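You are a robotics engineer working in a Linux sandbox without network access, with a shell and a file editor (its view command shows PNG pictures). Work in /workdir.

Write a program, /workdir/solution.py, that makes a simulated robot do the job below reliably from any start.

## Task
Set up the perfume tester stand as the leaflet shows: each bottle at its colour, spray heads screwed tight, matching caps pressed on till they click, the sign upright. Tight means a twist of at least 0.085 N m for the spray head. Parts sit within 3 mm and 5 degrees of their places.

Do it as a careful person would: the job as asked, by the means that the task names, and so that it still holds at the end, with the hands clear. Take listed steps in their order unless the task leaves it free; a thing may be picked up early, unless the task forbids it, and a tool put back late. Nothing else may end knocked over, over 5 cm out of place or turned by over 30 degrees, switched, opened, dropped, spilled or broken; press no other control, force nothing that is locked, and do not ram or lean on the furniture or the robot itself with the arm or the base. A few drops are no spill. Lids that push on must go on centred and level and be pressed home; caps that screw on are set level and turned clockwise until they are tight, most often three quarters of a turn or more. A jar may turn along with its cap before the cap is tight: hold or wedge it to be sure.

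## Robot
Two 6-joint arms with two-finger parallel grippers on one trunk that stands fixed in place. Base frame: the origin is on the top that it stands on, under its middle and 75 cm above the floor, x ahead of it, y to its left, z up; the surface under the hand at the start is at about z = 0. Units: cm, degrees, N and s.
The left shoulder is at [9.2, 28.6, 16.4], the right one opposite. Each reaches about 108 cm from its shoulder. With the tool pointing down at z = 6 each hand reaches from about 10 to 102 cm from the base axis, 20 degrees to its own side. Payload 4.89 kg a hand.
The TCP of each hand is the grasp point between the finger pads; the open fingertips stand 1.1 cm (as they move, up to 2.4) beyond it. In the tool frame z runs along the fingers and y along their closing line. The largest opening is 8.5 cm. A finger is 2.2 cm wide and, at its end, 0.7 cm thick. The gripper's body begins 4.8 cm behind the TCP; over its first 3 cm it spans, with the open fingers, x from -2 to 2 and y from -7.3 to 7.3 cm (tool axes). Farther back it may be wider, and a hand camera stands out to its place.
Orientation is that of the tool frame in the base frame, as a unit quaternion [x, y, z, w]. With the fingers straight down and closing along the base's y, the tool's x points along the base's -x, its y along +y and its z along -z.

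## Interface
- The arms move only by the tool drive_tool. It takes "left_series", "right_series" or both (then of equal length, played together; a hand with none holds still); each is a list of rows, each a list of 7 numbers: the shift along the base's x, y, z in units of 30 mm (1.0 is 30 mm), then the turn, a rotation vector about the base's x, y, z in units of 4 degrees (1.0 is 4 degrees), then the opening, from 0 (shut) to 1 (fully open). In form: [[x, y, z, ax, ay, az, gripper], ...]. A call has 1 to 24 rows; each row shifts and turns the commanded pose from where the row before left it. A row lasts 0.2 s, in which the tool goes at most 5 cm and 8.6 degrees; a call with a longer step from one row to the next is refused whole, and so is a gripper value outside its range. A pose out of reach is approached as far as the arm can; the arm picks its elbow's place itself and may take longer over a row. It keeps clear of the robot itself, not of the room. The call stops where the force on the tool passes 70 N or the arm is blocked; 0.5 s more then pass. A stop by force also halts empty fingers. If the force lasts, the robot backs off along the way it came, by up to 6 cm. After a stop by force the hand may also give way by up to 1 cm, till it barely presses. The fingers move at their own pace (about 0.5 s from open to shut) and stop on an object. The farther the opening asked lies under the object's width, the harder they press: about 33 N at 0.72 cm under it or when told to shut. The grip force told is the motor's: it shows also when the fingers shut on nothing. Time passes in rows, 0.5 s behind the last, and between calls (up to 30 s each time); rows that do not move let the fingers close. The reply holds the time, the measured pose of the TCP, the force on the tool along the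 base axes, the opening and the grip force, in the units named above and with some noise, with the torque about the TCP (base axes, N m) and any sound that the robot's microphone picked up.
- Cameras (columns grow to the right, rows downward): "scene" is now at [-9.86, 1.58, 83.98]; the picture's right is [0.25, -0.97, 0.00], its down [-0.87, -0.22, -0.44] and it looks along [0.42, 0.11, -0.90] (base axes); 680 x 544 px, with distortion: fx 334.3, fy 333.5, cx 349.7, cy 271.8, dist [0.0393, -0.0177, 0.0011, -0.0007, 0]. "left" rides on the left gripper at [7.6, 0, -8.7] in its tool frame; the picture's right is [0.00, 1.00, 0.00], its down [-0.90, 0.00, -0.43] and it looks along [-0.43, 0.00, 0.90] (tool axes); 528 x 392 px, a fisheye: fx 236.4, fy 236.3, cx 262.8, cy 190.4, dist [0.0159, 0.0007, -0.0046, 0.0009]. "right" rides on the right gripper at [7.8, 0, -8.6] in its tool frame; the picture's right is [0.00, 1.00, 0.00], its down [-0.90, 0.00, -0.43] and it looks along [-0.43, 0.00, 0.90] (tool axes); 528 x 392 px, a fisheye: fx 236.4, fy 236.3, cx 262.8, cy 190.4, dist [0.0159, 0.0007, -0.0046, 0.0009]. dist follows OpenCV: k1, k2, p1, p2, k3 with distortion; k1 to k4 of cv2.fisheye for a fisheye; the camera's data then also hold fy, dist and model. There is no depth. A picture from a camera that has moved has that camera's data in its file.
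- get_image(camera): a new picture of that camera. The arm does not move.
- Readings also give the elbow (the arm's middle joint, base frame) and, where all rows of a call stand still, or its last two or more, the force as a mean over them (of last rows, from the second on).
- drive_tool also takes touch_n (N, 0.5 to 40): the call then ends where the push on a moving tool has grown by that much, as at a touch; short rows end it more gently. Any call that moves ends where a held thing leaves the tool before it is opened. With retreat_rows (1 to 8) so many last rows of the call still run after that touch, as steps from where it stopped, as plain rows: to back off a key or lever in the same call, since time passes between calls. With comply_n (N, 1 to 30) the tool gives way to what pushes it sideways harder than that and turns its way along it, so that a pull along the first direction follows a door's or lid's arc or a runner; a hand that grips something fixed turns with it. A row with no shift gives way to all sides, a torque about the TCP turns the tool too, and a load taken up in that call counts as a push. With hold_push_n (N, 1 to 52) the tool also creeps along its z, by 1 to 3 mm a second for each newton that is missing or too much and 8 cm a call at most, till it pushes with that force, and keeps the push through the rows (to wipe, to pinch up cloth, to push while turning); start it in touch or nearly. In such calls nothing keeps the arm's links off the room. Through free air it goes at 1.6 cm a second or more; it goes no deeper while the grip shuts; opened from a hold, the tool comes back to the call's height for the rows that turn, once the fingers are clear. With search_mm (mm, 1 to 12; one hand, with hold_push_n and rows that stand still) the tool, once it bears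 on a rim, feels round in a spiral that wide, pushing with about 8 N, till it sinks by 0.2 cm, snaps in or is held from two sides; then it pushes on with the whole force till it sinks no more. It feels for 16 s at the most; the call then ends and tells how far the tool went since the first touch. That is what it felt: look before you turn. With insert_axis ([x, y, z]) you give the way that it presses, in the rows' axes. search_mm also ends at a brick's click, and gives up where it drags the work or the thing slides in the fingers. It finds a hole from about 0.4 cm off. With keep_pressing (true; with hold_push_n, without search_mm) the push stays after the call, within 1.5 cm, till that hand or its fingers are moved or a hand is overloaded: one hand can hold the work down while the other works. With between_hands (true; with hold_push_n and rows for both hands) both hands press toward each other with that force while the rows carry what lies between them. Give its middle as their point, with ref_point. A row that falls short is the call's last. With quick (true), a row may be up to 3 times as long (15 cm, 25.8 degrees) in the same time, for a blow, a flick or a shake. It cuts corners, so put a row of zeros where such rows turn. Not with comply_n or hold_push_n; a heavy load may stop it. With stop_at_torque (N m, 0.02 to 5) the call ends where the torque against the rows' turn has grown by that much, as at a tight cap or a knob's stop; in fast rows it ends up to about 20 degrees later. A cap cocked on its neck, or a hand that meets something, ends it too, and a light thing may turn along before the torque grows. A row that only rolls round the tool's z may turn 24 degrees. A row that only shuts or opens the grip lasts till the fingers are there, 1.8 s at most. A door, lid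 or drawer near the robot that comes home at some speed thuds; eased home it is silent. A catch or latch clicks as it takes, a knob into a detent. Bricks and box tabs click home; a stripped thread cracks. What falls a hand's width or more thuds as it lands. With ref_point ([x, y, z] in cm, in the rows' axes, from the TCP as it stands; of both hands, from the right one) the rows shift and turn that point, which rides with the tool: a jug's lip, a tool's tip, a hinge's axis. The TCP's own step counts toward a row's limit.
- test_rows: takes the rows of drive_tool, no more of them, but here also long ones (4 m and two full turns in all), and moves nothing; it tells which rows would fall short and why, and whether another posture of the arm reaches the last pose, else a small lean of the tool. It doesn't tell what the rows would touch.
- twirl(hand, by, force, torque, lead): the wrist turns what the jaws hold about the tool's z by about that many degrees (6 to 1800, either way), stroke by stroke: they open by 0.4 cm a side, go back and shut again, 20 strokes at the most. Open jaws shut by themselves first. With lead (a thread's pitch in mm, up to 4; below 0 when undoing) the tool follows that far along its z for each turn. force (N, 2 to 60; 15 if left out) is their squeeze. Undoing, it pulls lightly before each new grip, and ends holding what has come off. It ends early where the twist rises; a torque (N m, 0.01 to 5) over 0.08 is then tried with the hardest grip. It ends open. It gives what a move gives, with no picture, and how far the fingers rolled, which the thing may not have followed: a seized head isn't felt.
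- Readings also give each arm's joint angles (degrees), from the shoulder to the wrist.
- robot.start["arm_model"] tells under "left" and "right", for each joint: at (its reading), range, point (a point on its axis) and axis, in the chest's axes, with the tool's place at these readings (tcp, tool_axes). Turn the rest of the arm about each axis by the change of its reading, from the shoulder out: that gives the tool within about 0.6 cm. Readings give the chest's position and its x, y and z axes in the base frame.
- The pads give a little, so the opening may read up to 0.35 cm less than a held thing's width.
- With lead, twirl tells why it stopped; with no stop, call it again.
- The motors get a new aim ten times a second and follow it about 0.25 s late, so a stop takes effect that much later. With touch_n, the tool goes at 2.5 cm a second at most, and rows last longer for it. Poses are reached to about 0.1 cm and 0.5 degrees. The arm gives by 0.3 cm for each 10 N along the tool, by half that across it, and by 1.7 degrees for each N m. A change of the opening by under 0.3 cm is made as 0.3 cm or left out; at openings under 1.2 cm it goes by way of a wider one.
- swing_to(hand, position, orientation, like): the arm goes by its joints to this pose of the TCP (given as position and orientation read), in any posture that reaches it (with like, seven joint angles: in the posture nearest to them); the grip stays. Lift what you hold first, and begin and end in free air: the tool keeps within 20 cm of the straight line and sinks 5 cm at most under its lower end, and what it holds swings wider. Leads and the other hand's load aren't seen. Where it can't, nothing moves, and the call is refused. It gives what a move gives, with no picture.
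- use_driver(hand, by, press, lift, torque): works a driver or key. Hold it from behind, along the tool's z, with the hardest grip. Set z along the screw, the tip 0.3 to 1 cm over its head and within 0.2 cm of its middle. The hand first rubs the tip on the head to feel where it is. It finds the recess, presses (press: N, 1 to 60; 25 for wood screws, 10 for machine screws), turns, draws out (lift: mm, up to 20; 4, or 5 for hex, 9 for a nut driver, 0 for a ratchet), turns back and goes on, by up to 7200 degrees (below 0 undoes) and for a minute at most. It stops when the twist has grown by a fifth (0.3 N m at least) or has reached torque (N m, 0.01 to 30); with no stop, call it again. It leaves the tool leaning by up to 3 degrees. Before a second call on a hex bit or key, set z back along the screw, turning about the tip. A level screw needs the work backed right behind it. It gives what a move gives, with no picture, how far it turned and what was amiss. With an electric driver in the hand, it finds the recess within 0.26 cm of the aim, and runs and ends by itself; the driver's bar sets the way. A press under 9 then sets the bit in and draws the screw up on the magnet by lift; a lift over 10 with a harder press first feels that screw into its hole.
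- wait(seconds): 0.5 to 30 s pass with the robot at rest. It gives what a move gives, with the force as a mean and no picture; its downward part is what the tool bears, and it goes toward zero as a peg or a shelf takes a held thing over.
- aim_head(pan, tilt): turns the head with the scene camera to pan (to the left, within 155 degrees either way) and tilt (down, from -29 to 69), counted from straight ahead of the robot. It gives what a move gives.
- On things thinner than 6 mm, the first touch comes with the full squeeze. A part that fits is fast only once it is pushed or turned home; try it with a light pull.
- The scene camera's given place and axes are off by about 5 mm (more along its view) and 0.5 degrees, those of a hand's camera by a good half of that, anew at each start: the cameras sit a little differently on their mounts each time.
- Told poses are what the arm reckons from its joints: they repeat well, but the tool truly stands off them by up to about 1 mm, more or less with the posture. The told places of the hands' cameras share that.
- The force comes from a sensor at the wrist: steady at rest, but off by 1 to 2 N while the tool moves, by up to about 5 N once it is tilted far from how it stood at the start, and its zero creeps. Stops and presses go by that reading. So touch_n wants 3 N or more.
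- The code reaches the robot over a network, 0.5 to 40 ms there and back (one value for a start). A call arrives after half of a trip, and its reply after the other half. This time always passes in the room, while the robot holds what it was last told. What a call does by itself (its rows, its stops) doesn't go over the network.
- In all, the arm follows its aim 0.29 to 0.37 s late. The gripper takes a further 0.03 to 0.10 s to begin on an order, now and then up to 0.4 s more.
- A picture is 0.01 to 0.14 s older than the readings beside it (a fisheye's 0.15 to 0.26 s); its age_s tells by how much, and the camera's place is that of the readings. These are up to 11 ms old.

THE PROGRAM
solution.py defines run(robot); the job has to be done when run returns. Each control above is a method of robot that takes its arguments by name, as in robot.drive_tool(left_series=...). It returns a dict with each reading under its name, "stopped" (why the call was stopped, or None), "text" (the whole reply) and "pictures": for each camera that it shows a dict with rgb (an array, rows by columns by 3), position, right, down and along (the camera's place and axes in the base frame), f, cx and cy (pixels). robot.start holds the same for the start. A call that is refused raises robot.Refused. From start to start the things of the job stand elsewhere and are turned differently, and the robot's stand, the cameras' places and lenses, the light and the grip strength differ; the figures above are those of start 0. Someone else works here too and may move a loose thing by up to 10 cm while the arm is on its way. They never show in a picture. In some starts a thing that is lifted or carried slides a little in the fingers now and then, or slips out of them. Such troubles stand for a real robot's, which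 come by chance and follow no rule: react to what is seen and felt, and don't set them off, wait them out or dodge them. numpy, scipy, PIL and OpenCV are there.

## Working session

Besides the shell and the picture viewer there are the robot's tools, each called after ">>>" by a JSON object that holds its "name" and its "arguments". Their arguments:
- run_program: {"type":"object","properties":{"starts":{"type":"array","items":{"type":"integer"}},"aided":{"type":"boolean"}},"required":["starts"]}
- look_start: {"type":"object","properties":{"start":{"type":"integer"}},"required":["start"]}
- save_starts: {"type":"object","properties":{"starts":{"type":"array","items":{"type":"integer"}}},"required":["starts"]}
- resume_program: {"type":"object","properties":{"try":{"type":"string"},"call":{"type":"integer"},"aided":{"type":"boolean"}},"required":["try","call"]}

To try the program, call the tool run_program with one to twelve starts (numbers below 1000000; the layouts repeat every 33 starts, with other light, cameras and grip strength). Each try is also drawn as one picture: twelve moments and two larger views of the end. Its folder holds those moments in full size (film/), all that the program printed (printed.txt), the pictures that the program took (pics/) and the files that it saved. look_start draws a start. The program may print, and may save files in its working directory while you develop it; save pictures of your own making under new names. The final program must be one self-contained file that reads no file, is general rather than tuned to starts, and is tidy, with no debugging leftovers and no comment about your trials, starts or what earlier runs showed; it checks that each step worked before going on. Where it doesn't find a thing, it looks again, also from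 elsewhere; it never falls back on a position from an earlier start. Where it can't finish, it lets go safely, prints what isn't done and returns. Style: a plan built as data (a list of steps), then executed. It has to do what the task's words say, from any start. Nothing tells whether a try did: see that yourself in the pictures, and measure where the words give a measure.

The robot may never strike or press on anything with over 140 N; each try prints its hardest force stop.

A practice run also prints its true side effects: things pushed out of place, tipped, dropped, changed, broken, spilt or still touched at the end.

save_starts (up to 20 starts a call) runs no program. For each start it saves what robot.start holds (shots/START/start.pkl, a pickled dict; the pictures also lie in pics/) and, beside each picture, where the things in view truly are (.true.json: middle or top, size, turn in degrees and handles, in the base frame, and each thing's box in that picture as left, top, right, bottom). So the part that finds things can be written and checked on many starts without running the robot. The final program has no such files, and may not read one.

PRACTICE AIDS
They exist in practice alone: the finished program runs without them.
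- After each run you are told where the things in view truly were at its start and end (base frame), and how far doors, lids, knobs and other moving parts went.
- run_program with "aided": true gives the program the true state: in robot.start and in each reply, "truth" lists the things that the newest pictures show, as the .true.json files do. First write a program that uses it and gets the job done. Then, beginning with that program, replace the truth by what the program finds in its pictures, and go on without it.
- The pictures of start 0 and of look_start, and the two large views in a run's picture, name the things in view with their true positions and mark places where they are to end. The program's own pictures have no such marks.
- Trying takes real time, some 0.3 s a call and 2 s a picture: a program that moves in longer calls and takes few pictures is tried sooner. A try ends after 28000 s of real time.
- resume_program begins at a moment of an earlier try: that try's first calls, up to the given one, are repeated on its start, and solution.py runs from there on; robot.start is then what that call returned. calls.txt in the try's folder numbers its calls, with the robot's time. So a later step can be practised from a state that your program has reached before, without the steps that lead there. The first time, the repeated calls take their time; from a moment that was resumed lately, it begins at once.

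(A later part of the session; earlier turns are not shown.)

```bash
cd /workdir; wc -l src/*; cat src/p7*.py
```

```text
   86 src/p1_geometry.py
  233 src/p2_shapes.py
  208 src/p3_views.py
  231 src/p4_finding.py
  155 src/p5_arm.py
  135 src/p6_hand.py
  340 src/p7_scene.py
  149 src/p8_planner.py
  404 src/p9_job.py
 1941 total
# ---------------------------------------------------------------------------------- the scene

TRANSIT_GAP, NARROW_GAP, LEAST_GAP, FINGER_ROOM, SQUEEZE = 2.0, 1.2, 0.1, 0.3, 0.4
PART_HEIGHT, CLUTTER_HEIGHT, SIGN_SAG = BOARD_TOP + BOTTLE_HEIGHT, 28.0, 1.8
WORK_AREA = 16, 43  # along x
PARKING = {"left": pointing_down((57, 33, 46)), "right": pointing_down((6, -82, 46), -110)}
SWEEPS = (  # x, y, z and backward lean of the tool for the pictures of a survey; the later ones look from elsewhere
    ((40, 40, 30.5, 22), (40, 24, 30.5, 22), (40, 8, 30.5, 22), (40, -12, 30.5, 22), (30, -12, 30.5, 0), (30, 12, 30.5, 0),
     (32, 36, 30.5, 0)),
    ((34, 46, 24, 22), (36, 32, 24, 10), (38, 17, 24, 22), (38, 1, 24, 10), (36, -20, 28, 10), (24, -16, 28, 22),
     (22, 2, 26, 22), (24, 18, 24, 22), (27, 30, 24, 12)))
WANTED = [("bottle", colour, 1) for colour in COLOURS] + [("cap", colour, 1) for colour in COLOURS] + [("head", None, 4)]


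def way_out(pose):
    """The direction in which the fingers come to a part and leave with it."""
    return pose[:3, 2] if tilt(pose) < 30 else Z


def carried_points(kind):
    """The hull of a load.  The sign's reaches further down, as the camera can't see it slide in the fingers."""
    points = hull_points(kind)
    return np.vstack([points, points[points[:, 2] < 2] - Z * SIGN_SAG]) if kind == "sign" else points


class TableMap:
    """Where the cloth was seen.  All else is clutter: a steep hill, and beyond the work area a wall that leans back."""

    def __init__(self):
        self.low = np.array([-6, -60, 0])
        self.cells = self.low + np.stack(np.meshgrid(np.arange(90), np.arange(140), [0], indexing="ij"), axis=-1)[:, :, 0]
        self.bare = np.zeros(self.cells.shape[:2], bool)
        self.room = np.full(self.bare.shape, -CLUTTER_HEIGHT)

    def covered_by(self, things, height, margin):
        return np.any([thing.distance(self.cells + Z * height) < margin for thing in things], axis=0)

    def add(self, views, things):
        points = self.cells.reshape(-1, 3)
        cloth, counts = np.zeros((2, len(points)))
        for view in views:
            shown, rows, columns = view.shows(points, things)
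            cloth += shown * view.paints[PAINTS.index("cloth"), rows, columns]
            counts += shown
        bare = (cloth > 0.5 * counts).reshape(self.bare.shape) | self.covered_by(things, 0.4, 1.5)
        self.bare |= ndimage.binary_opening(ndimage.binary_closing(bare, iterations=2), iterations=2)
        edge = np.flatnonzero(self.bare.sum(0) > 10).max()
        free = self.bare.copy()
        free[:, edge - 2:edge + 12] = True  # the air beside the table's edge
        self.room = ndimage.distance_transform_edt(free) - ndimage.distance_transform_edt(~free)

    def room_at(self, x, y):
        return ndimage.map_coordinates(self.room, [x - self.low[0], y - self.low[1]], order=1, mode="nearest")

    def open_at(self, points):
        """Which points lie over the open cloth in or near the work area."""
        return (self.room_at(*points.T[:2]) > -2.5) & (np.abs(points[:, 0] - np.mean(WORK_AREA)) < 23)

    def distance(self, points):
        x, y, height = np.moveaxis(points, -1, 0)
        beyond = ramp(x - WORK_AREA[1], 0, 6)
        room = self.room_at(x - beyond * height / 3, y) + (1 - beyond) * height / 3
        return np.minimum(height, np.maximum(0.95 * room, height - CLUTTER_HEIGHT))

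    def free_spots(self, things, count):
        """Level places with the most room around them, apart from each other."""
        board = self.covered_by([thing for thing in things if thing.kind == "board"], 0.4, 0)
        step = ndimage.binary_dilation(board) & ~ndimage.binary_erosion(board)
        room = ndimage.distance_transform_edt(self.bare & ~step & ~self.covered_by(things, 2.0, 0.8))
        ahead = self.cells[..., 0]
        room[(ahead < WORK_AREA[0]) | (ahead > WORK_AREA[1]) | (np.linalg.norm(self.cells, axis=2) < 20)] = 0
        for _ in range(count):
            best = np.unravel_index(room.argmax(), room.shape)
            if room[best] < 3.5:
                return
            yield self.cells[best]
            room[np.linalg.norm(self.cells - self.cells[best], axis=2) < 8] = 0


class Scene:
    """All that is known of the room, and the moves through it that touch nothing."""

    def __init__(self, robot):
        self.hands = {name: Hand(robot, name) for name in PARKING}
        self.things, self.table, self.mast = [], TableMap(), Thing("mast", np.eye(4))
        self.seated = {}  # (kind, colour of the place): the thing and its pose in the stand's frame
        self.dead_ends = []  # places of the tool to which no route was found
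        self.freshly_surveyed, self.squeeze = False, 0.0

    def other(self, hand):
        return next(other for other in self.hands.values() if other is not hand)

    def all_of(self, kind, colour=None):
        return [thing for thing in self.things if thing.kind == kind and colour in (None, thing.colour)]

    def the(self, kind, colour=None):
        if not self.all_of(kind, colour):
            raise Setback(f"the {Thing(kind, None, colour)} is nowhere to be seen")
        return self.all_of(kind, colour)[0]

    def besides(self, *things):
        return [thing for thing in self.things if thing not in things]

    def at_rest(self, but=None):
        return [thing for thing in self.besides(but) if not thing.held]

    def loose(self, thing):
        return not (thing.held or thing.kind in FIXTURES or thing in [seated for seated, _ in self.seated.values()])

    def follow_stand(self):
        for thing, local in self.seated.values():
            thing.pose = self.the("stand").pose @ local

    # ------------------------------------------------------------------------------ keeping clear

    def gaps(self, hand, poses, width, ignore=None, load=None, leeway=0.0):
        """For each tool pose, the least room around the hand; minus infinity where the robot itself is in the way.

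        The load is given as points in the tool's frame.  The leeway narrows the margins to the robot itself.
        """
        near, links, spare = hand.arm.body(poses, width)
        usable = spare > -leeway
        gaps, poses, near, links = np.full(len(poses), -np.inf), poses[usable], near[usable], links[usable]
        if load is not None:
            near = np.concatenate([near, np.pad(to_world(poses, load), ((0, 0), (0, 0), (0, 1)))], axis=1)
        centres, padding = near[..., :3].copy(), hand.arm.padding * (near[..., 3] > 4) - self.squeeze
        near[..., 3] += 0.03 * np.maximum(np.linalg.norm(centres - poses[:, None, :3, 3], axis=2) - 3, 0)
        bulk, radii = np.concatenate([near[:, (near[:1, :, 3] > 1.5).any(0)], links], axis=1), near[..., 3] + padding
        room = self.table.distance(centres)
        for thing in self.besides(ignore, hand.load):
            distances = cdist([thing.centre], centres.reshape(-1, 3)).reshape(room.shape)
            close = distances < thing.shape.reach + radii + 2 * TRANSIT_GAP
            room[close] = np.minimum(room[close], thing.distance(centres[close]))
        other = self.other(hand)
        theirs = np.concatenate(other.arm.body(other.pose[None], other.width)[:2], axis=1)[0]
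        theirs = np.vstack([theirs[theirs[:, 3] > 1.5], [*to_world(other.pose, -4 * Z), 8]])
        apart = (cdist(bulk[..., :3].reshape(-1, 3), theirs[:, :3]) - theirs[:, 3]).min(1).reshape(bulk.shape[:2])
        spare = np.min([(apart - bulk[..., 3]).min(1) - 2.5, (self.mast.distance(centres) - near[..., 3]).min(1) - 1.5,
                        (self.mast.distance(links[..., :3]) - links[..., 3]).min(1) - 0.3], axis=0)
        gaps[usable] = np.where(spare > -leeway, (room - radii).min(1), -np.inf)
        return gaps

    def squeeze_in(self, thing):
        """Gives up the margin around the hand till the next part is lifted; the fingers then go by touch."""
        if self.squeeze:
            raise Setback(f"there is no room to grasp the {thing}")
        self.squeeze = SQUEEZE

    def opening_for(self, hand, tool, width, thing):
        """An opening that leaves the fingers about as much room outside as inside."""
        poses = np.array([shift(way_out(thing.pose) * height) @ tool for height in (0, 1, 3)])
        roomy = (room for room in (0.7, 0.55, 0.4)
                 if self.gaps(hand, poses, width + 2 * room, thing, leeway=2).min() > room - 0.2)
        return min(width + 2 * next(roomy, FINGER_ROOM), FULL_OPENING)

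    def headroom(self, thing, place):
        """How high over the place the thing is well clear of all around it."""
        points = to_world(place, carried_points(thing.kind))
        clear = (height for height in np.arange(2, 9, 0.25)
                 if all(other.distance(points + Z * height).min() > 1.5 for other in self.besides(thing)))
        return next(clear, 9)

    def route(self, hand, start, goal, width):
        """The lowest clear way to the goal: poses that rise, that cross and that come down, and the least room on the way down.

        A long way stays over the height of any part, as one may have been moved into it.
        """
        wide, lowest = max(width, hand.width), min(start[2, 3], goal[2, 3])
        load = np.zeros((0, 3)) if hand.load is None else to_local(hand.grip, carried_points(hand.load.kind))
        if np.linalg.norm((goal - start)[:2, 3]) > 8:
            points = np.vstack([load, gripper_balls(FULL_OPENING)[:, :3]])
            lowest = max(lowest, PART_HEIGHT + TRANSIT_GAP - min((points @ pose[2, :3]).min() for pose in (start, goal)))
        for leeway, staged, height, curved in product((0, 0.6), (False, True), np.arange(lowest, 54, 3), (False, True)):
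            first, last = (raised(pose, max(height - pose[2, 3], 0)) for pose in (start, goal))
            gaps = partial(self.gaps, hand, load=load, leeway=leeway)
            if gaps(np.array([first, last]), wide).min() < TRANSIT_GAP:
                continue
            across = hand.arm.glide(first, last, curved, staged)
            if gaps(across, wide).min() >= TRANSIT_GAP and (room := gaps(straight(last, goal, 1.0), width).min()) >= LEAST_GAP:
                return straight(start, first), across, straight(last, goal), room
        return None

    def routes(self, hand, goal, width):
        """The route to the goal, else two by way of the middle of the table, else none."""
        if direct := self.route(hand, hand.pose, goal, width):
            return [direct]
        middle = pointing_down((40, 8 * hand.arm.side, 30))
        second = self.route(hand, middle, goal, width)
        first = second and self.route(hand, hand.pose, middle, width)
        return [first, second] if first else []

    def go(self, hand, goals, opening=None):
        """Goes to the first of the goals that has a clear way, by touch where that is narrow; gives its number."""
        for number, goal in enumerate(goals):
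            routes = self.routes(hand, goal, hand.width if opening is None else opening)
            for up, across, down, room in routes:
                if row_lengths(hand.pose, up[-1]) > 0.05:
                    hand.move(up)
                hand.opening = hand.opening if opening is None else opening
                if room > NARROW_GAP:
                    hand.move(np.concatenate([across, across[-1:], down]))
                else:
                    hand.move(across)
                    hand.move_to(down[-1], 0.5, touch_n=6)
            if routes:
                return number
        raise Setback(f"the {hand.name} hand has no clear way")

    def park(self, hand):
        if hand.load is None and row_lengths(hand.pose, PARKING[hand.name]) > 1:
            self.go(hand, [PARKING[hand.name]], FULL_OPENING)

    def bring_in(self, hand):
        """Gets the other hand out of the way and this one's camera ready."""
        self.park(self.other(hand))
        if not hand.calibrated:
            self.calibrate(hand, [])

    # ------------------------------------------------------------------------------ looking

    def look_from(self, hand, poses):
        """Pictures from those of the poses, or from a little higher, that the hand can get to."""
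        views = []
        for pose in poses:
            goals = [raised(pose, by) for by in (0, 4, 8, 14)]
            opening = FULL_OPENING if hand.load is None else None
            if any(self.routes(hand, goal, opening or hand.width) for goal in goals):
                self.go(hand, goals, opening)
                views.append(hand.look(close=False))
                if hand.load is not None:
                    views[-1].clear &= views[-1].beside([hand.load])
        if len(views) < 2:
            raise Setback(f"the {hand.name} hand has no clear way to look around")
        return views

    def look_at(self, hand, thing, then):
        """A close picture of the thing from where it shows best and the next pose is near."""
        poses = np.array([pointing_down(to_world(then, Z * 2), yaw) @ turn(Y, lean) @ shift(-Z * distance)
                          for yaw, lean, distance in product(range(0, 360, 30), (-15, 0, 20), (7, 10, 14, 19))])
        poses = poses[self.gaps(hand, poses, FULL_OPENING) > TRANSIT_GAP]
        points, costs = to_world(thing.pose, hull_points(thing.kind)), []
        for pose in poses:
            eye = to_world(pose, hand.eye)
            hidden = np.any([other.depth(eye, unit(points - eye), 0.1) < np.linalg.norm(points - eye, axis=1) - 0.5
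                             for other in self.besides(thing)], axis=0)
            roll = np.ptp(np.nan_to_num(hand.arm.joints(np.array([pose, then]))[:, 5]))
            costs.append(hidden.mean() + 0.02 * np.linalg.norm(eye - thing.centre) + 0.0006 * roll)
        self.go(hand, poses[np.argsort(costs)[:12]], FULL_OPENING)
        return hand.look()

    def confirm(self, view, thing, spread):
        """Brings the thing's pose up to date from a close picture that must bear it out."""
        rating, pose = rated_fit([view], thing.at(thing.pose), self.besides(thing), spread, (8, 5, 3, 2))
        if rating < 0.42:
            raise Setback(f"the {thing} isn't where it was")
        thing.pose = pose

    def check_neighbours(self, view, thing):
        """Makes sure that no loose part has been moved since the survey, and may be in the fingers' way."""
        for other in filter(self.loose, self.besides(thing)):
            if np.linalg.norm(other.centre - thing.centre) < 16 and not self.freshly_surveyed:
                trial, rest = other.at(other.pose), self.besides(other)
                fit([view], [trial], rest, RESTING, (4, 2))
                shares = view.support(trial, rest)
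                if len(shares) > 30 and shares.mean() < 0.25:
                    raise Setback(f"the {other} isn't where it was")

    def calibrate(self, hand, views):
        """Finds how the camera sits on its mount, from pictures of the stand with the wrist turned three ways."""
        stand = self.the("stand")
        middle = stand.pose[:3, 3]
        bearing = heading(middle - hand.arm.base) + 14 * hand.arm.side
        views = views + self.look_from(hand, [pointing_down(middle + Z * height, bearing + yaw) @ shift(-4 * X)
                                              for yaw, height in ((-90, 17), (0, 26), (90, 17))])
        others = self.at_rest()
        if self.other(hand).calibrated:
            fit(views, [stand], others, (0.01, 0.01, 0, 0, 0, 0.02), (10, 8, 6, 4, 3, 2, 1.5), with_mount=True)
        else:
            fit(views, [stand, self.the("board")], others, SLIDING, (8, 6, 4, 3, 2, 1.5), with_mount=True)
        if support(views[-3:], stand, others) < 0.5:
            hand.mount = np.zeros(6)
            raise Setback("the stand isn't where it was")
        hand.calibrated = True

    def missing(self):
        return [(kind, colour, count - len(self.all_of(kind, colour))) for kind, colour, count in WANTED
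                if len(self.all_of(kind, colour)) < count]

    def survey(self, hand):
        """Checks all that is known and looks for all that isn't, from further places while something is missing."""
        self.park(self.other(hand))
        for sweep in SWEEPS:
            views = self.look_from(hand, [pointing_down(place) @ turn(Y, lean) for *place, lean in sweep])
            if self.update_fixtures(views):
                self.table.add(views, self.at_rest())
                if not hand.calibrated:
                    self.calibrate(hand, views)
                self.update_parts(views)
                self.table.add(views, self.at_rest())
                if not self.missing() and self.all_of("sign"):
                    break
        if self.all_of("stand") and ("head", None, 1) in self.missing():
            self.things += find_on_stand(views, self.the("stand"), self.at_rest())
        self.freshly_surveyed = True

    def update_fixtures(self, views):
        for kind in FIXTURES:
            for fixture in self.all_of(kind):
                fit(views, [fixture], self.at_rest(), SLIDING, (6, 4, 3, 2))
                if support(views, fixture, self.at_rest()) < 0.5:
                    self.things.remove(fixture)
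            if not self.all_of(kind):
                found = find(Space(views, [], 0.8, 4), kind, None, [thing for thing in self.things if thing.kind in FIXTURES])
                if not found:
                    return False
                fit(views, found, [], SLIDING, (3, 2))
                self.things += found
        self.follow_stand()
        return True

    def update_parts(self, views):
        for place, (thing, _) in list(self.seated.items()):
            shares = np.concatenate([view.support(thing, self.at_rest()) for view in views])
            felt = thing.kind == "head" or thing.clicked
            if not felt and len(shares) > 40 and shares.mean() < 0.22:
                del self.seated[place]
        for thing in filter(self.loose, list(self.things)):
            rating, thing.pose = rated_fit(views, thing.at(thing.pose), self.at_rest(thing), RESTING, (3, 2))
            if rating < ENOUGH_SUPPORT[thing.kind] + 0.07 or thing.kind == "sign":  # the sign may lean another way by now
                self.things.remove(thing)
        if not self.all_of("sign"):
            self.things += find_sign(views, self.the("board"), self.the("stand"), self.at_rest())
        if self.missing():
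            space = Space(views, self.at_rest(), 0.4, 11)
            for kind, colour, count in self.missing():
                self.things += find(space, kind, colour, self.at_rest(), count, self.table)
        for kind, colour, count in self.missing():
            self.things += find_at_seats(views, kind, colour, self.the("stand"), self.at_rest())[:count]
```

```bash
cd /workdir; cat src/p9*.py
```

```text
# ---------------------------------------------------------------------------------- the job

TIGHT_HEAD_HEIGHT, TIGHTENING_TORQUE, THREAD_PITCH = 2.8, 0.11, 2.5
LEAST_TURN, MOST_TURN = 300, 1400
SLOT_PLAY, TIPPED_LEAN = 2.3, 5.0


@dataclass(frozen=True)
class Step:
    action: str
    kind: str = None
    colour: str = None

    def __str__(self):
        return f"{self.action} the {Thing(self.kind, None, self.colour)}" if self.kind else self.action


PLAN = [Step("survey"),
        *(Step("seat", "bottle", colour) for colour in COLOURS),
        *(Step(action, "head", colour) for colour in COLOURS for action in ("seat", "tighten")),
        *(Step(action, "cap", colour) for colour in COLOURS for action in ("seat", "press")),
        Step("seat", "sign"),
        Step("straighten", "sign"),
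        Step("check")]
TRIES_PER_STEP = 6
TROUBLES = Setback, ValueError  # the latter where a fit or a pose has no solution


def over_pocket(colour, height, width):
    """Tool poses in the stand's frame that have the fingertips, shut to this width, at this height over a pocket."""
    return [pointing_down((pocket_x(colour), POCKET_ROW, height + fingertip(width)), yaw) for yaw in range(0, 360, 30)]


def nearest_spin(thing, pose):
    """The pose, spun as the thing allows, that differs least from how the thing is turned now."""
    poses = pose @ spins(thing.kind)
    return poses[np.linalg.norm(turn_between(thing.pose, poses), axis=1).argmin()]


def sits_at(thing, pose):
    """Whether the part is so near its seat that it can only be in it."""
    return np.linalg.norm(thing.centre - thing.at(pose).centre) < 0.45 and angle_between(thing.axis, pose[:3, 2]) < 5


class Job:
    """The actions that the plan's steps name, and what they are made of."""

    def __init__(self, robot):
        self.scene, self.done, self.failed_grasps = Scene(robot), set(), []
        self.left, self.right = self.scene.hands["left"], self.scene.hands["right"]

    # ------------------------------------------------------------------------------ moving parts

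    def reach_for(self, hand, thing, onward):
        """Looks at the thing from nearby and brings the open fingers around it; gives the grasp."""
        scene, choices = self.scene, grasps(thing.kind)

        def ranked():
            tools, costs = grasp_costs(scene, hand, thing, squared_up(thing), choices)
            costs += onward[:, None] + roll_costs(hand, tools)
            costs += sum(0.5 * (np.linalg.norm((tools - failed)[..., :3, 3], axis=2) < 0.3) for failed in self.failed_grasps)
            order = [np.unravel_index(k, costs.shape) for k in np.argsort(costs, axis=None)[:12] if costs.flat[k] < np.inf]
            if order:
                return [(choices[index[0]], tools[index]) for index in order]
            scene.squeeze_in(thing)
            return ranked()

        scene.bring_in(hand)
        view = scene.look_at(hand, thing, ranked()[0][1])
        scene.confirm(view, thing, IN_HOLDER if thing.kind == "sign" else RESTING)
        scene.check_neighbours(view, thing)
        hover = shift(way_out(thing.pose) * HOVER)
        for grasp, tool in ranked():
            opening = scene.opening_for(hand, tool, grasp.width, thing)
            if scene.routes(hand, hover @ tool, opening):
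                scene.go(hand, [hover @ tool], opening)
                self.failed_grasps.append(tool)  # till the thing is lifted
                if hand.feel_to(tool, force=6, step=0.5) > 0.35:
                    hand.move_to(hover @ tool, 1.5)
                    raise Setback(f"the fingers met something on their way to the {thing}")
                return grasp
        raise Setback(f"there is no clear way to the {thing}")

    def pick(self, hand, thing, onward):
        grasp = self.reach_for(hand, thing, onward)
        lift = shift(way_out(thing.pose) * HOVER)
        hand.take(thing, grasp.pose, grasp.width)
        self.scene.freshly_surveyed, self.scene.squeeze = False, 0.0
        hand.move_to(lift @ hand.pose, 1.0)
        self.failed_grasps.pop()

    def carry_over(self, hand, places):
        """Takes the load to just above the best of the places; gives that place."""
        scene, load, options = self.scene, hand.load, []
        for place in places:
            tools, costs = grasp_costs(scene, hand, load, place, [Grasp(hand.grip, hand.held_width, 0)])
            costs += roll_costs(hand, tools)
            options += [(cost, tool, place) for cost, tool in zip(costs[0], tools[0]) if cost < np.inf]
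        for _, tool, place in sorted(options, key=lambda option: option[0])[:12]:
            above = raised(tool, scene.headroom(load, place))
            if scene.routes(hand, above, hand.width):
                scene.go(hand, [above])
                return place
            scene.dead_ends.append(tool[:3, 3])
        raise Setback(f"there is no clear way for the {load}")

    def release(self, hand):
        hand.let_go(self.scene.opening_for(hand, hand.pose, hand.held_width + 0.1, hand.load))
        hand.move_to(raised(hand.pose, HOVER + 1), 1.5)

    def set_down(self, hand, places):
        """Puts the load down at one of the places, by touch."""
        load, place = hand.load, self.carry_over(hand, places)
        with suppress(Setback):
            hand.check_grip(hand.look(), self.scene.besides(load))
        goal = nearest_spin(load, place) @ hand.grip
        hand.move_to(raised(goal, hand.pose[2, 3] - goal[2, 3]))
        hand.feel_to(raised(goal, 0.6), step=0.5)
        hand.feel_to(raised(goal, -0.15), step=0.15)
        self.release(hand)
        load.pose = nearest_spin(load, place)

    def line_up(self, hand, fixture, place_of):
        """Brings the load exactly over its place, measuring both in one picture; gives the tool's pose there."""
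        scene, load = self.scene, hand.load
        for _ in range(3):
            view = hand.look()
            hand.check_grip(view, scene.besides(load))
            scene.confirm(view, fixture, SLIDING)
            scene.follow_stand()
            before = hand.pose
            if angle_between(load.axis, place_of()[:3, 2]) > 5:
                self.carry_over(hand, [place_of()])
            goal = nearest_spin(load, place_of()) @ hand.grip
            above = raised(goal, scene.headroom(load, place_of()))
            hand.move_to(above)
            if np.linalg.norm((above - before)[:2, 3]) < 0.25 and np.linalg.norm(turn_between(before, above)) < 2:
                break
        return goal

    def lower_part(self, hand, goal, search):
        """Lowers the load to the goal, feeling round by so many mm on each rim that it lands on; tells whether it is in."""
        slack, force = {"bottle": (0.4, 6), "head": (0.3, 5), "cap": (0.6, 12)}[hand.load.kind]

        def lowered():
            hand.feel_to(raised(goal, -0.1), force)
            return hand.pose[2, 3] - goal[2, 3]

        rim, height = np.inf, lowered()
        while slack < height < rim - 0.4:
            rim, height = height, hand.push(force, 3, search_mm=search) - goal[2, 3]
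            if slack < height < rim - 2:  # a spray head's tube has gone in, maybe off the middle
                hand.move_to(raised(goal, height + 0.5), 0.3)
                height = lowered()
        return height <= slack

    def lower_sign(self, hand, goal, depth):
        """Slips one corner of the sign into the slot, then the rest; tells whether it is in.

        The camera sees the sign edge on, so it is first squared up on the rim, which also tells its height.
        """
        seat, corner = goal @ inverse(hand.grip), np.array([SIGN_WIDTH / 2, 0, 0])

        def tool(inward, across, sunk, slant):
            return seat @ shift(-inward, across, depth - sunk) @ turn_about(corner, Y, slant) @ hand.grip

        on_rim = tool(0, 0.72, 0, 0)
        hand.move_to(raised(on_rim, hand.pose[2, 3] - on_rim[2, 3]))
        hand.feel_to(raised(on_rim, -0.5))
        hand.grip = raised(hand.grip, hand.push(12) - on_rim[2, 3])
        hand.move(np.array([tool(0, 0.72, -0.6, 0), tool(0.35, 0, -0.6, 4), tool(0.35, 0, -0.2, 4)]))
        sways = zip(np.linspace(-0.1, 0.3, 15), np.resize((0, 0.12, 0.12, 0, -0.12, -0.12), 15))
        corner_in = [tool(0.35, across, sunk, 4) for sunk, across in sways]
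        corner_in += [tool(inward, 0, 0.6, 4) for inward in (0.35, 0.1, -0.15)]
        hand.follow(np.array(corner_in), touch_n=10)
        hand.follow(np.array([tool(-0.1, 0, 0.6, slant) for slant in (3, 2, 1, 0)]), touch_n=8)
        return hand.feel_to(tool(0, 0, depth + 0.1, 0), force=8, step=0.2) < 0.4

    def insert(self, hand, fixture, place_of):
        """Puts the load into its place on the fixture and lets go."""
        load = hand.load
        self.carry_over(hand, [place_of()])
        for search in (3, 5, 4):
            goal = self.line_up(hand, fixture, place_of)
            above = hand.pose
            try:
                if load.kind == "sign":
                    inside = self.lower_sign(hand, goal, SLOT_DEPTH if fixture.kind == "stand" else HOLDER_TOP - BOARD_TOP)
                else:
                    inside = self.lower_part(hand, goal, search)
            except Setback:
                if load.held and hand.pose[2, 3] - goal[2, 3] < 1.4:  # lifting it now could take its bottle along
                    self.release(hand)
                raise
            if inside:
                return self.release(hand)
            hand.move_to(raised(goal, hand.pose[2, 3] - goal[2, 3] + 0.3))
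            hand.move_to(above, 0.5)
        raise Setback(f"the {load} won't go into its place")

    def hover_over(self, hand, tools, opening):
        """Goes over the nearest of the tool poses, given in the stand's frame, and checks where the stand is.

        Gives that pose in the base frame, and the picture.
        """
        scene, stand = self.scene, self.scene.the("stand")
        scene.bring_in(hand)
        tools = sorted(tools, key=lambda tool: np.linalg.norm(turn_between(hand.pose, stand.pose @ tool)))
        tool = tools[scene.go(hand, [raised(stand.pose @ tool, HOVER) for tool in tools], opening)]
        view = hand.look()
        scene.confirm(view, stand, SLIDING)
        scene.follow_stand()
        hand.move_to(raised(stand.pose @ tool, HOVER))
        return stand.pose @ tool, view

    def move_aside(self, thing, hands):
        """Takes the thing to a free place; tells whether there was a way to."""
        move = plan_moves(self.scene, thing, None, hands)
        if move.cost < np.inf:
            self.pick(move.hand, thing, move.onward)
            self.set_down(move.hand, [move.destination])
        return move.cost < np.inf

    def tip_sign_off(self, thing):
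        """Where the sign leans over a part at the foot of its holder, the open fingers tip it the other way."""
        scene, hand, board = self.scene, self.left, self.scene.the("board")
        back, points = board.pose[:3, 0], to_world(thing.pose, body_points(thing.kind))
        for sign in filter(scene.loose, scene.all_of("sign")):
            looms = sign.axis @ back < 0.02 and (sign.centre - thing.centre) @ back > 0 and sign.distance(points).min() < 4
            if looms and tilt(thing.pose) > 30:
                grasp = self.reach_for(hand, sign, np.array([grasp.cost for grasp in grasps("sign")]))
                self.failed_grasps.pop()
                sign.pose = holder_place(board, to_local(board.pose, sign.centre)[1] - HOLDER_MIDDLE, TIPPED_LEAN)
                tool = sign.pose @ grasp.pose
                hand.feel_to(shift(back * (hand.width - SIGN_THICKNESS) / 2) @ tool, step=0.15)
                hand.move(np.array([tool, raised(tool, HOVER / 2), raised(tool, HOVER)]))
                scene.confirm(hand.look(), sign, IN_HOLDER)

    def make_room(self, thing):
        """Takes a neighbour away, if possible one that alone keeps the fingers from the thing; else they must squeeze in."""
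        scene, hands = self.scene, (self.left, self.right)

        def rank(other):
            scene.things.remove(other)
            cost = min(place_costs(scene, hand, thing, squared_up(thing)).min() for hand in hands)
            scene.things.append(other)
            return cost, np.linalg.norm(other.centre - thing.centre)

        neighbours = {other: rank(other) for other in filter(scene.loose, scene.besides(thing))
                      if other.kind != "sign" and other.distance(thing.centre) < 12}
        for other in sorted(neighbours, key=neighbours.get):
            if (neighbours[other][0] < np.inf or scene.squeeze) and self.move_aside(other, hands):
                return
        scene.squeeze_in(thing)

    def handiest_part(self, step, seat):
        scene, own = self.scene, np.array([grasp.cost for grasp in grasps(step.kind)])
        parts = list(filter(scene.loose, scene.all_of(step.kind, None if step.kind == "head" else step.colour)))
        if not parts:
            raise Setback(f"the {Thing(step.kind, None, step.colour)} is nowhere to be seen")
        return min(parts, key=lambda part: -1 if sits_at(part, seat)
                   else (place_costs(scene, self.left, part, squared_up(part)) + own).min())

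    def best_move(self, thing, seat):
        move = plan_moves(self.scene, thing, seat, [self.left])
        if move.cost > 6 * MOVE_COST:
            move = plan_moves(self.scene, thing, seat, [self.left, self.right])
        return move

    # ------------------------------------------------------------------------------ the steps

    def survey(self, _step=None):
        self.scene.survey(self.left)
        self.done -= {step for step in PLAN if step.kind and (step.kind, step.colour) not in self.scene.seated}

    def seat(self, step):
        """Brings a part to its place in the stand, by way of other places where it can't go there at once."""
        scene, local, thing = self.scene, seat_in_stand(step.kind, step.colour), None
        for _ in range(8):
            stand = scene.the("stand")
            if thing not in scene.things:
                thing = self.handiest_part(step, stand.pose @ local)
            if sits_at(thing, stand.pose @ local):
                scene.seated[step.kind, step.colour] = thing, local
                return scene.follow_stand()
            self.tip_sign_off(thing)
            move = self.best_move(thing, stand.pose @ local)
            if move.cost == np.inf:
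                self.make_room(thing)
                continue
            self.pick(move.hand, thing, move.onward)
            if move.last:
                self.insert(move.hand, stand, lambda: stand.pose @ local)
                thing.pose = nearest_spin(thing, stand.pose @ local)
            else:
                self.set_down(move.hand, [move.destination])
        raise Setback(f"the {thing} isn't in its place")

    def tighten(self, step):
        """Screws the spray head on till the wrist feels the torque, which mustn't come too soon."""
        scene, hand, place = self.scene, self.left, (step.kind, step.colour)
        head, tools = scene.seated[place][0], over_pocket(step.colour, SEAT_HEIGHTS["head"] + COLLAR_FOOT + 0.4, COLLAR_WIDTH)
        hand.feel_to(self.hover_over(hand, tools, COLLAR_WIDTH + 1.2)[0], force=6, step=0.5)
        del scene.seated[place]
        hand.take(head, inverse(head.pose) @ hand.pose, COLLAR_WIDTH)
        hand.let_go(COLLAR_WIDTH + 1.2)
        stopped = None
        while not stopped and head.screwed < MOST_TURN:
            stopped = hand.call("twirl", hand=hand.name, by=360, force=15, torque=TIGHTENING_TORQUE, lead=THREAD_PITCH)
            head.screwed += hand.reply["fingers rolled"]
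        if "torque" in (stopped or "") and head.screwed > LEAST_TURN:
            scene.seated[place] = head, shift(pocket_x(step.colour), POCKET_ROW, TIGHT_HEAD_HEIGHT)
            scene.follow_stand()
            return hand.move_to(raised(hand.pose, HOVER + 1), 1.5)
        hand.call("twirl", hand=hand.name, by=-head.screwed - 90, lead=-THREAD_PITCH)
        hand.take(head, inverse(head.pose) @ hand.pose, COLLAR_WIDTH)
        head.screwed = 0
        hand.move_to(raised(hand.pose, HOVER + 2), 1.0)
        raise Setback(f"the {head} hasn't gone onto its thread")

    def press(self, step):
        """Presses the cap with the shut fingertips till it clicks."""
        hand, (cap, _) = self.left, self.scene.seated[step.kind, step.colour]
        tool, _ = self.hover_over(hand, over_pocket(step.colour, SEAT_HEIGHTS["cap"] + CAP_HEIGHT, 0), 0)
        hand.touched = cap
        hand.feel_to(raised(tool, -0.3))
        for force in (15, 28, 40, 52):
            if not cap.clicked:
                hand.push(force)
        hand.move_to(raised(tool, HOVER), 1.5)
        if not cap.clicked:
            raise Setback(f"the {cap} hasn't clicked")

    def straighten(self, step):
        """The slot lets the sign lean a little either way; a short grip against the lean stands it straighter."""
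        scene, hand, place = self.scene, self.left, (step.kind, step.colour)
        sign, stand, leans = scene.seated[place][0], scene.the("stand"), (0, -SLOT_PLAY, SLOT_PLAY)
        for against in (0.2, 0.1, 0.3, 0, 0.2, -0.1, 0.1, 0.3, 0, None):
            hand.call("wait", seconds=3)  # it rocks for a while
            tool, view = self.hover_over(hand, [slot_place() @ grasp.pose for grasp in grasps("sign")[:2]], 3.0)
            ratings = [rated_fit([view], sign.at(stand.pose @ slot_place(lean)), scene.besides(sign), IN_SLOT, (4, 2))[0]
                       for lean in leans]
            lean = leans[np.argmax([max(ratings[0], 0.35), *ratings[1:]])]
            scene.seated[place] = sign, slot_place(lean)
            if lean == 0 or against is None:
                return scene.follow_stand()
            hand.feel_to(shift(against * np.sign(lean) * stand.pose[:3, 1]) @ tool, step=0.5)
            hand.set_fingers(0)
            hand.call("wait", seconds=0.5)
            hand.set_fingers(3.0)
            hand.move_to(raised(tool, HOVER), 1.5)

    def check(self, step):
        """Looks the finished stand over; what isn't in its place goes back on the plan."""
        self.survey()
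        if self.done | {step} != set(PLAN):
            raise Setback("not all is in its place")

    # ------------------------------------------------------------------------------ setbacks

    def empty_hand(self, hand):
        if hand.load is not None and hand.load.kind == "sign":
            board = self.scene.the("board")
            self.insert(hand, board, lambda: holder_place(board))
        elif hand.load is not None:
            self.scene.survey(hand)
            self.set_down(hand, resting_places(self.scene, hand.load))

    def recover(self):
        for hand in (self.left, self.right):
            self.empty_hand(hand)
        self.survey()

    def finish(self):
        """Puts down what is still held, right where it is if need be, and takes both hands away."""
        for hand in (self.left, self.right):
            with suppress(*TROUBLES):
                self.empty_hand(hand)
            with suppress(*TROUBLES):
                if hand.load is not None:
                    hand.feel_to(raised(hand.pose, 2 - hand.pose[2, 3]))
                    self.release(hand)
                self.scene.park(hand)


def run(robot):
    job, setbacks, troubled = Job(robot), dict.fromkeys(PLAN, 0), False
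    while step := next((step for step in PLAN if step not in job.done), None):
        try:
            if troubled:
                job.recover()
                troubled = False
            else:
                getattr(job, step.action)(step)
                job.done.add(step)
        except TROUBLES as setback:
            print(f"{step}: {setback}")
            setbacks[step] += 1
            troubled = True
            if setbacks[step] >= TRIES_PER_STEP:
                break
    job.finish()
    undone = [str(step) for step in PLAN if step not in job.done]
    print("Not done: " + ", ".join(undone) if undone else "The tester stand is set up.")
```

```bash
cd /workdir; cat dev/mont.py; cat dev/offline.py; cat src/p3*.py; ls runs/038_start2019; tail -60 runs/038_start2019/calls.txt | cut -c1-200
```

```text
import cv2,sys,numpy as np
def mont(ims,cols=2,s=2.0,out='/workdir/view/a.png'):
    ims=[cv2.resize(i,None,fx=s,fy=s,interpolation=cv2.INTER_CUBIC) if s!=1 else i for i in ims]
    H=max(i.shape[0] for i in ims); W=max(i.shape[1] for i in ims)
    rows=(len(ims)+cols-1)//cols
    o=np.zeros((rows*H,cols*W,3),np.uint8)
    for k,i in enumerate(ims): o[k//cols*H:k//cols*H+i.shape[0],k%cols*W:k%cols*W+i.shape[1]]=i
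    cv2.imwrite(out,o)
import sys,time,pickle; sys.path.insert(0,'/workdir/dev')
from data import *; from lib import *; import layouts, lib
np.set_printoptions(linewidth=200,suppress=True,precision=2)
class FakeRobot:
    def __init__(s): s.start=pickle.load(open('/workdir/shots/0/start.pkl','rb'))
def base_scene():
    s=Scene(FakeRobot())
    for k,h in s.hands.items(): h.pose=PARKING[k]
    return s
def table_from(i):
    import os
    f='/workdir/dev/table%d.pkl'%i
    if not os.path.exists(f):
        from t_parts import setup
        T,V,known=setup(RUNS[i]); t=TableMap(); t.add(V[:-3],known); pickle.dump((t.bare,t.room),open(f,'wb'))
    t=TableMap(); t.bare,t.room=pickle.load(open(f,'rb')); return t
def layout(i,flip=0):
    s=base_scene(); s.table=table_from(5)
    for t in layouts.things(i):
        k,c=kind_of(t['name'])
        if k in (None,'leaflet'): continue
        P=true_pose(t); th=Thing(k,P,c)
        if k=='sign': th.pose=holder_place(Thing('board',shift(30.5,24,0)),0,-4)
        if k in('head','cap','bottle') and t['tilt']>45 and flip: th=about_centre(th,turn(Z,180))
        if not any(o.kind==k and np.linalg.norm(o.centre-th.centre)<0.5 for o in s.things): s.things.append(th)
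    if not s.all_of('board'): s.things.append(Thing('board',shift(30.5,24,0)))
    return s
if __name__=='__main__':
    import cv2; from mont import *
    ims=[]
    for i in (0,4,5,9):
        t=table_from(i); im=np.dstack([t.bare*120,(t.room>0)*120+t.bare*100,np.clip(-t.room*15,0,255)]).astype(np.uint8)[::-1,::-1]; ims.append(im)
    mont(ims,2,4)
def saved(run,n=10):
    import glob
    d=pickle.load(open(glob.glob('/workdir/runs/%s*/scene%d.pkl'%(run,n))[0],'rb')); r=FakeRobot(); r.start.update(d['start'])
    s=Scene(r); s.things=[Thing(k,P,c) for k,c,P in d['things']]; s.table.bare,s.table.room=d['bare'],d['room']
    for k,h in s.hands.items(): h.pose=PARKING[k]
    return s
# ---------------------------------------------------------------------------------- pictures

HUES = {"pink": (292, 362, 0.12), "yellow": (43, 75, 0.15), "blue": (178, 228, 0.18), "green": (95, 168, 0.15),
        "wood": (12, 43, 0.2), "cloth": (238, 284, 0.2)}
PAINTS = (*HUES, "grey", "white", "dark", "any")
CLOTH_TINT = np.array([0.70, 0.58, 1.0])


def ramp(values, low, high):
    return np.clip((values - low) / (high - low), 0, 1)


def paint_maps(rgb):
    """How well each pixel shows each of PAINTS, with the colour cast taken from the table cloth."""
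    hue, saturation, value = cv2.split(cv2.cvtColor(rgb, cv2.COLOR_RGB2HSV))
    cloth = (np.abs(hue - 262) < 24) & (saturation > 0.28) & (value > 0.3) & (value < 0.97)
    if cloth.sum() > 2000:
        gains = CLOTH_TINT / np.median(rgb[cloth] / rgb[cloth][:, 2:], axis=0)
        gains = (gains / gains.max()).astype(np.float32)
        rgb = rgb * (gains + (1 - gains) * rgb ** 8)
    hue, saturation, value = cv2.split(cv2.cvtColor(cv2.GaussianBlur(rgb, (0, 0), 0.6), cv2.COLOR_RGB2HSV))
    lit, glare = ramp(value, 0.08, 0.16), 0.45 * ramp(rgb.min(2), 0.8, 0.95)
    hue -= 11 * (hue < 70) * ramp(rgb[..., 0], 0.9, 0.98) * ramp(-saturation, -0.6, -0.4)  # overexposed wood turns yellow
    maps = [ramp((high - low) / 2 - np.abs((hue - (high + low) / 2 + 180) % 360 - 180), -3, 3)
            * ramp(saturation, pale, pale + 0.12) * lit for low, high, pale in HUES.values()]
    maps[:len(COLOURS)] = np.maximum(maps[:len(COLOURS)], glare)
    return np.array(maps + [ramp(-saturation, -0.32, -0.14) * lit, 2 * rgb.min(2), -2 * rgb.max(2), 0 * hue])


def nudge(values):
    """The pose that shifts by the first three values and turns by the last three."""
    pose = shift(values[:3])
    pose[:3, :3] = Rotation.from_rotvec(values[3:], degrees=True).as_matrix()
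    return pose


def sample(image, pixels, method=cv2.INTER_LINEAR):
    return cv2.remap(image, pixels.astype(np.float32), None, method, borderMode=cv2.BORDER_REPLICATE)


class View:
    """A picture of a hand's fisheye camera.  The hand's mount corrects the camera's told pose."""

    def __init__(self, picture, hand, close):
        self.hand, self.close, self.told = hand, close, shift(picture["position"])
        self.told[:3, :3] = np.column_stack([picture["right"], picture["down"], picture["along"]])
        self.focal, self.middle = np.array([picture["f"], picture["fy"]]), np.array([picture["cx"], picture["cy"]])
        self.lens = [*picture["dist"][::-1], 1]
        self.rgb = picture["rgb"].astype(np.float32) / 255
        self.paints = paint_maps(self.rgb)
        self.clear = self.clear_of_gripper()

    @property
    def pose(self):
        return self.told @ nudge(self.hand.mount)

    def project(self, points, pose=None):
        local = to_local(self.pose if pose is None else pose, points)
        off_axis = np.hypot(local[..., :1], local[..., 1:2]) + 1e-9
        angle = np.arctan2(off_axis, local[..., 2:])
        bent = angle * np.polyval(self.lens, np.minimum(angle, 1.2) ** 2)
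        return self.middle + self.focal * local[..., :2] * bent / off_axis

    def clear_of_gripper(self):
        """The pixels inside the lens's circle that the gripper doesn't cover."""
        balls = gripper_balls(round(self.hand.width, 1))
        centres = to_world(self.hand.pose, balls[:, :3])
        ahead = to_local(self.pose, centres)[:, 2] > 2.5
        sizes = self.focal[0] * np.maximum(balls[:, 3], 0.1) / np.linalg.norm(centres - self.pose[:3, 3], axis=1)
        covered, clear = np.zeros((2, *self.rgb.shape[:2]), np.uint8)
        for pixel, size in zip(self.project(centres[ahead]), sizes[ahead]):
            cv2.circle(covered, pixel.round().astype(int), int(size) + 2, 1, -1)
        cv2.circle(clear, self.middle.astype(int), int(1.06 * self.focal[0]), 1, -1)
        clear[cv2.morphologyEx(np.maximum.accumulate(covered), cv2.MORPH_CLOSE, np.ones((13, 13))) > 0] = 0
        return cv2.erode(clear, np.ones((5, 5)), borderValue=0) > 0

    def beside(self, things):
        """The pixels that lie outside the things' silhouettes."""
        covered = np.zeros(self.clear.shape, np.uint8)
        for thing in things:
            pixels = self.project(to_world(thing.pose, hull_points(thing.kind)))
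            cv2.fillConvexPoly(covered, cv2.convexHull(pixels.astype(np.int32)), 1)
        return covered == 0

    def shows(self, points, things, held=False, grow=0.1):
        """Which points are in the picture with none of the things in front, and at which pixels."""
        pose = self.pose
        pixels, eye = self.project(points, pose), pose[:3, 3]
        columns, rows = np.clip(pixels.round(), 0, np.array(self.clear.shape[::-1]) - 1).astype(int).T
        shown = self.clear[rows, columns] | held
        sight = points[shown] - eye
        ways, lengths = unit(sight), np.linalg.norm(sight, axis=1)
        shown[shown] = np.all([thing.depth(eye, ways, grow) > lengths - 0.5 for thing in things], axis=0)
        return shown, rows, columns

    def edges(self, thing, others, reach):
        """Looks for the thing's edges up to so many pixels from where they should be.

        Gives the samples' points in the thing's frame, their normals in the picture, and how far
        along these an edge of the right paint lies (NaN where there is none).  From close by, any
        edge counts a little for a load, a shiny head or the sign, which may all show against their own paint.
        """
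        pose, shape = self.pose, thing.shape
        eye = to_local(thing.pose, pose[:3, 3])
        chosen, local, outward, crease = shape.outline(eye)
        keep = self.shows(to_world(thing.pose, local), [other for other in others if other is not thing], thing.held)[0]
        keep &= shape.depth(eye, unit(local - eye), -0.1) > np.linalg.norm(local - eye, axis=1) - 0.1
        chosen, local, outward, crease = chosen[keep], local[keep], outward[keep], crease[keep]
        if len(local) < 2:
            return np.zeros((0, 3)), np.zeros((0, 2)), np.zeros(0)
        pixels, ahead, outside = self.project(to_world(thing.pose, local + 0.02 * np.array(
            [0 * local, shape.tangents[chosen], outward])).reshape(3, -1, 3), pose)
        normals = unit(ahead - pixels)[:, ::-1] * (1, -1)
        normals *= np.sign(((outside - pixels) * normals).sum(1))[:, None]
        steps = np.arange(-reach - 2, reach + 2.1, 0.5)
        probes = pixels[:, None] + normals[:, None] * steps[:, None]
        colours = sample(self.rgb, probes, cv2.INTER_CUBIC)
        contrast = np.linalg.norm(colours[:, 2:] - colours[:, :-2], axis=2)
        before, peak, after = contrast[:, 2:-4], contrast[:, 3:-3], contrast[:, 4:-2]
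        numbers = thing.paint_numbers(chosen)
        paint = sample(self.paints.reshape(-1, self.paints.shape[2]), probes + np.outer(numbers, (0, len(self.rgb)))[:, None])
        any_edge = self.close and (thing.held or thing.kind in ("head", "sign"))
        leaves = np.maximum(ramp(paint[:, 1:-7] - paint[:, 7:-1], 0.05, 0.4), 0.35 * any_edge)
        leaves[crease | (numbers == PAINTS.index("any"))] = 1
        merit = np.sqrt(peak) * leaves * (peak >= before) * (peak > after) * (peak > 0.03) / (1 + (steps[4:-4] / reach) ** 2)
        best = np.arange(len(local)), merit.argmax(1)
        offsets = steps[4:-4][best[1]] + 0.25 * (before - after)[best] / (before - 2 * peak + after - 1e-9)[best]
        return local, normals, np.where(merit[best] > 0, offsets, np.nan)

    def support(self, thing, others):
        """For each edge sample in view, how well the picture bears it out (0 to 1)."""
        return np.nan_to_num(np.exp(-(self.edges(thing, others, 2)[2] / 1.1) ** 2))


# ---------------------------------------------------------------------------------- fitting

FREE = (1, 1, 1, 15, 15, 15)
SLIDING = (1, 1, 0, 0, 0, 15)
RESTING = (1, 1, 0.05, 1, 1, 15)
IN_GRIP = (0.2, 0.1, 0.1, 0.2, 1, 0.5)
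PIVOTED = (0.2, 0.1, 0.1, 0.2, 3, 0.5)
EDGE_ON = (0, 0.05, 0, 0.4, 0, 0.5)
LEANING = (1, 0.3, 0.1, 4, 1, 2)
IN_HOLDER = (0.15, 0.15, 0.05, 1, 1, 1)
IN_SLOT = (0.03, 0.03, 0, 0.2, 0.2, 0.2)
MOUNT = (0.4, 0.4, 0.6, 0.4, 0.4, 0.4)


def fit(views, things, others, spread, reaches=(5, 3, 2), axes=None, with_mount=False):
    """Moves the things, and if asked the camera's mount, so that their edges meet those in the views.

    The spread tells how far a thing may be off along and about the given axes (the base's by default).
    """
    hand, others = views[0].hand, [*others, *(thing for thing in things if thing not in others)]
    frames = [shift(thing.centre) for thing in things]
    for frame in frames:
        frame[:3, :3] = np.eye(3) if axes is None else axes[:3, :3]
    origins, mount = [inverse(frame) @ thing.pose for frame, thing in zip(frames, things)], hand.mount
    scale = np.concatenate([np.multiply(MOUNT, with_mount), np.tile(spread, len(things))])
    basis = np.diag(scale)[scale > 0]

    def apply(state):
        values = (state @ basis).reshape(-1, 6)
        hand.mount = mount + values[0]
        for thing, frame, origin, value in zip(things, frames, origins, values[1:]):
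            thing.pose = frame @ nudge(value) @ origin

    def positions(state):
        apply(state)
        return np.concatenate([(view.project(to_world(thing.pose, local)) * normals).sum(1)
                               for view, thing, local, normals, _ in matches])

    state, trust = np.zeros(len(basis)), 0.2 if views[0].close else 1.0  # errors in one picture are much alike
    for reach in reaches:
        matches = [(view, thing, *view.edges(thing, others, reach)) for view in views for thing in things]
        offsets = np.concatenate([match[-1] for match in matches])
        found = np.isfinite(offsets)
        now = positions(state)
        slopes = np.array([positions(state + 1e-3 * axis) - now for axis in np.eye(len(state))]).T[found] / 1e-3
        offsets, step = offsets[found], 0 * state
        for tolerance in reach * np.array([1, 0.6, 0.4, 0.3, 0.3]):
            weighted = trust * slopes.T / (1 + ((offsets - slopes @ step) / tolerance) ** 2)
            step = np.linalg.solve(weighted @ slopes + np.eye(len(state)), weighted @ offsets - state)
        state = state + step
        apply(state)


def support(views, thing, others):
    """The share of the thing's edges that the views bear out; few edges in view count against it."""
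    shares = np.concatenate([view.support(thing, others) for view in views])
    return shares.sum() / (len(shares) + 8)


def rated_fit(views, guess, others, spread, reaches, axes=None):
    """Fits the guess; gives its support and its pose."""
    fit(views, [guess], others, spread, reaches, axes)
    return support(views, guess, others), guess.pose


def best_first(options):
    """Sorts options that begin with their rating."""
    return sorted(options, key=lambda option: -option[0])


def best_of(options):
    return best_first(options)[0]


calls.txt
film
film.png
pics
printed.txt
solution.py
528 1227.5 s get_image
529 1230.0 s drive_tool
530 1230.0 s get_image
531 1232.2 s drive_tool
532 1232.2 s get_image
533 1234.9 s drive_tool
534 1235.0 s get_image
535 1237.7 s drive_tool
536 1237.7 s get_image
537 1242.1 s wait
538 1246.9 s drive_tool
539 1247.0 s get_image
540 1248.1 s drive_tool
541 1252.6 s drive_tool
542 1252.6 s get_image
543 1254.9 s drive_tool
544 1255.0 s get_image
545 1257.1 s drive_tool
546 1257.1 s get_image
547 1259.4 s drive_tool
548 1259.5 s get_image
549 1261.6 s drive_tool
550 1261.6 s get_image
551 1264.3 s drive_tool
552 1264.4 s get_image
553 1267.1 s drive_tool
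554 1267.2 s get_image
555 1269.9 s drive_tool
556 1269.9 s get_image
557 1272.0 s drive_tool
558 1272.1 s get_image
559 1274.2 s drive_tool
560 1274.2 s get_image
561 1276.8 s drive_tool
562 1276.8 s get_image
563 1278.9 s drive_tool
564 1279.0 s get_image
565 1281.7 s drive_tool
566 1281.7 s get_image
567 1284.4 s drive_tool
568 1284.5 s get_image
569 1288.8 s wait
570 1293.7 s drive_tool
571 1293.7 s get_image
572 1294.8 s drive_tool
573 1299.3 s drive_tool
574 1299.3 s get_image
575 1301.7 s drive_tool
576 1301.7 s get_image
577 1303.8 s drive_tool
578 1303.9 s get_image
579 1306.2 s drive_tool
580 1306.2 s get_image
581 1308.4 s drive_tool
582 1308.4 s get_image
583 1310.9 s drive_tool
584 1311.0 s get_image
585 1313.7 s drive_tool
586 1313.7 s get_image
587 1317.5 s drive_tool
```

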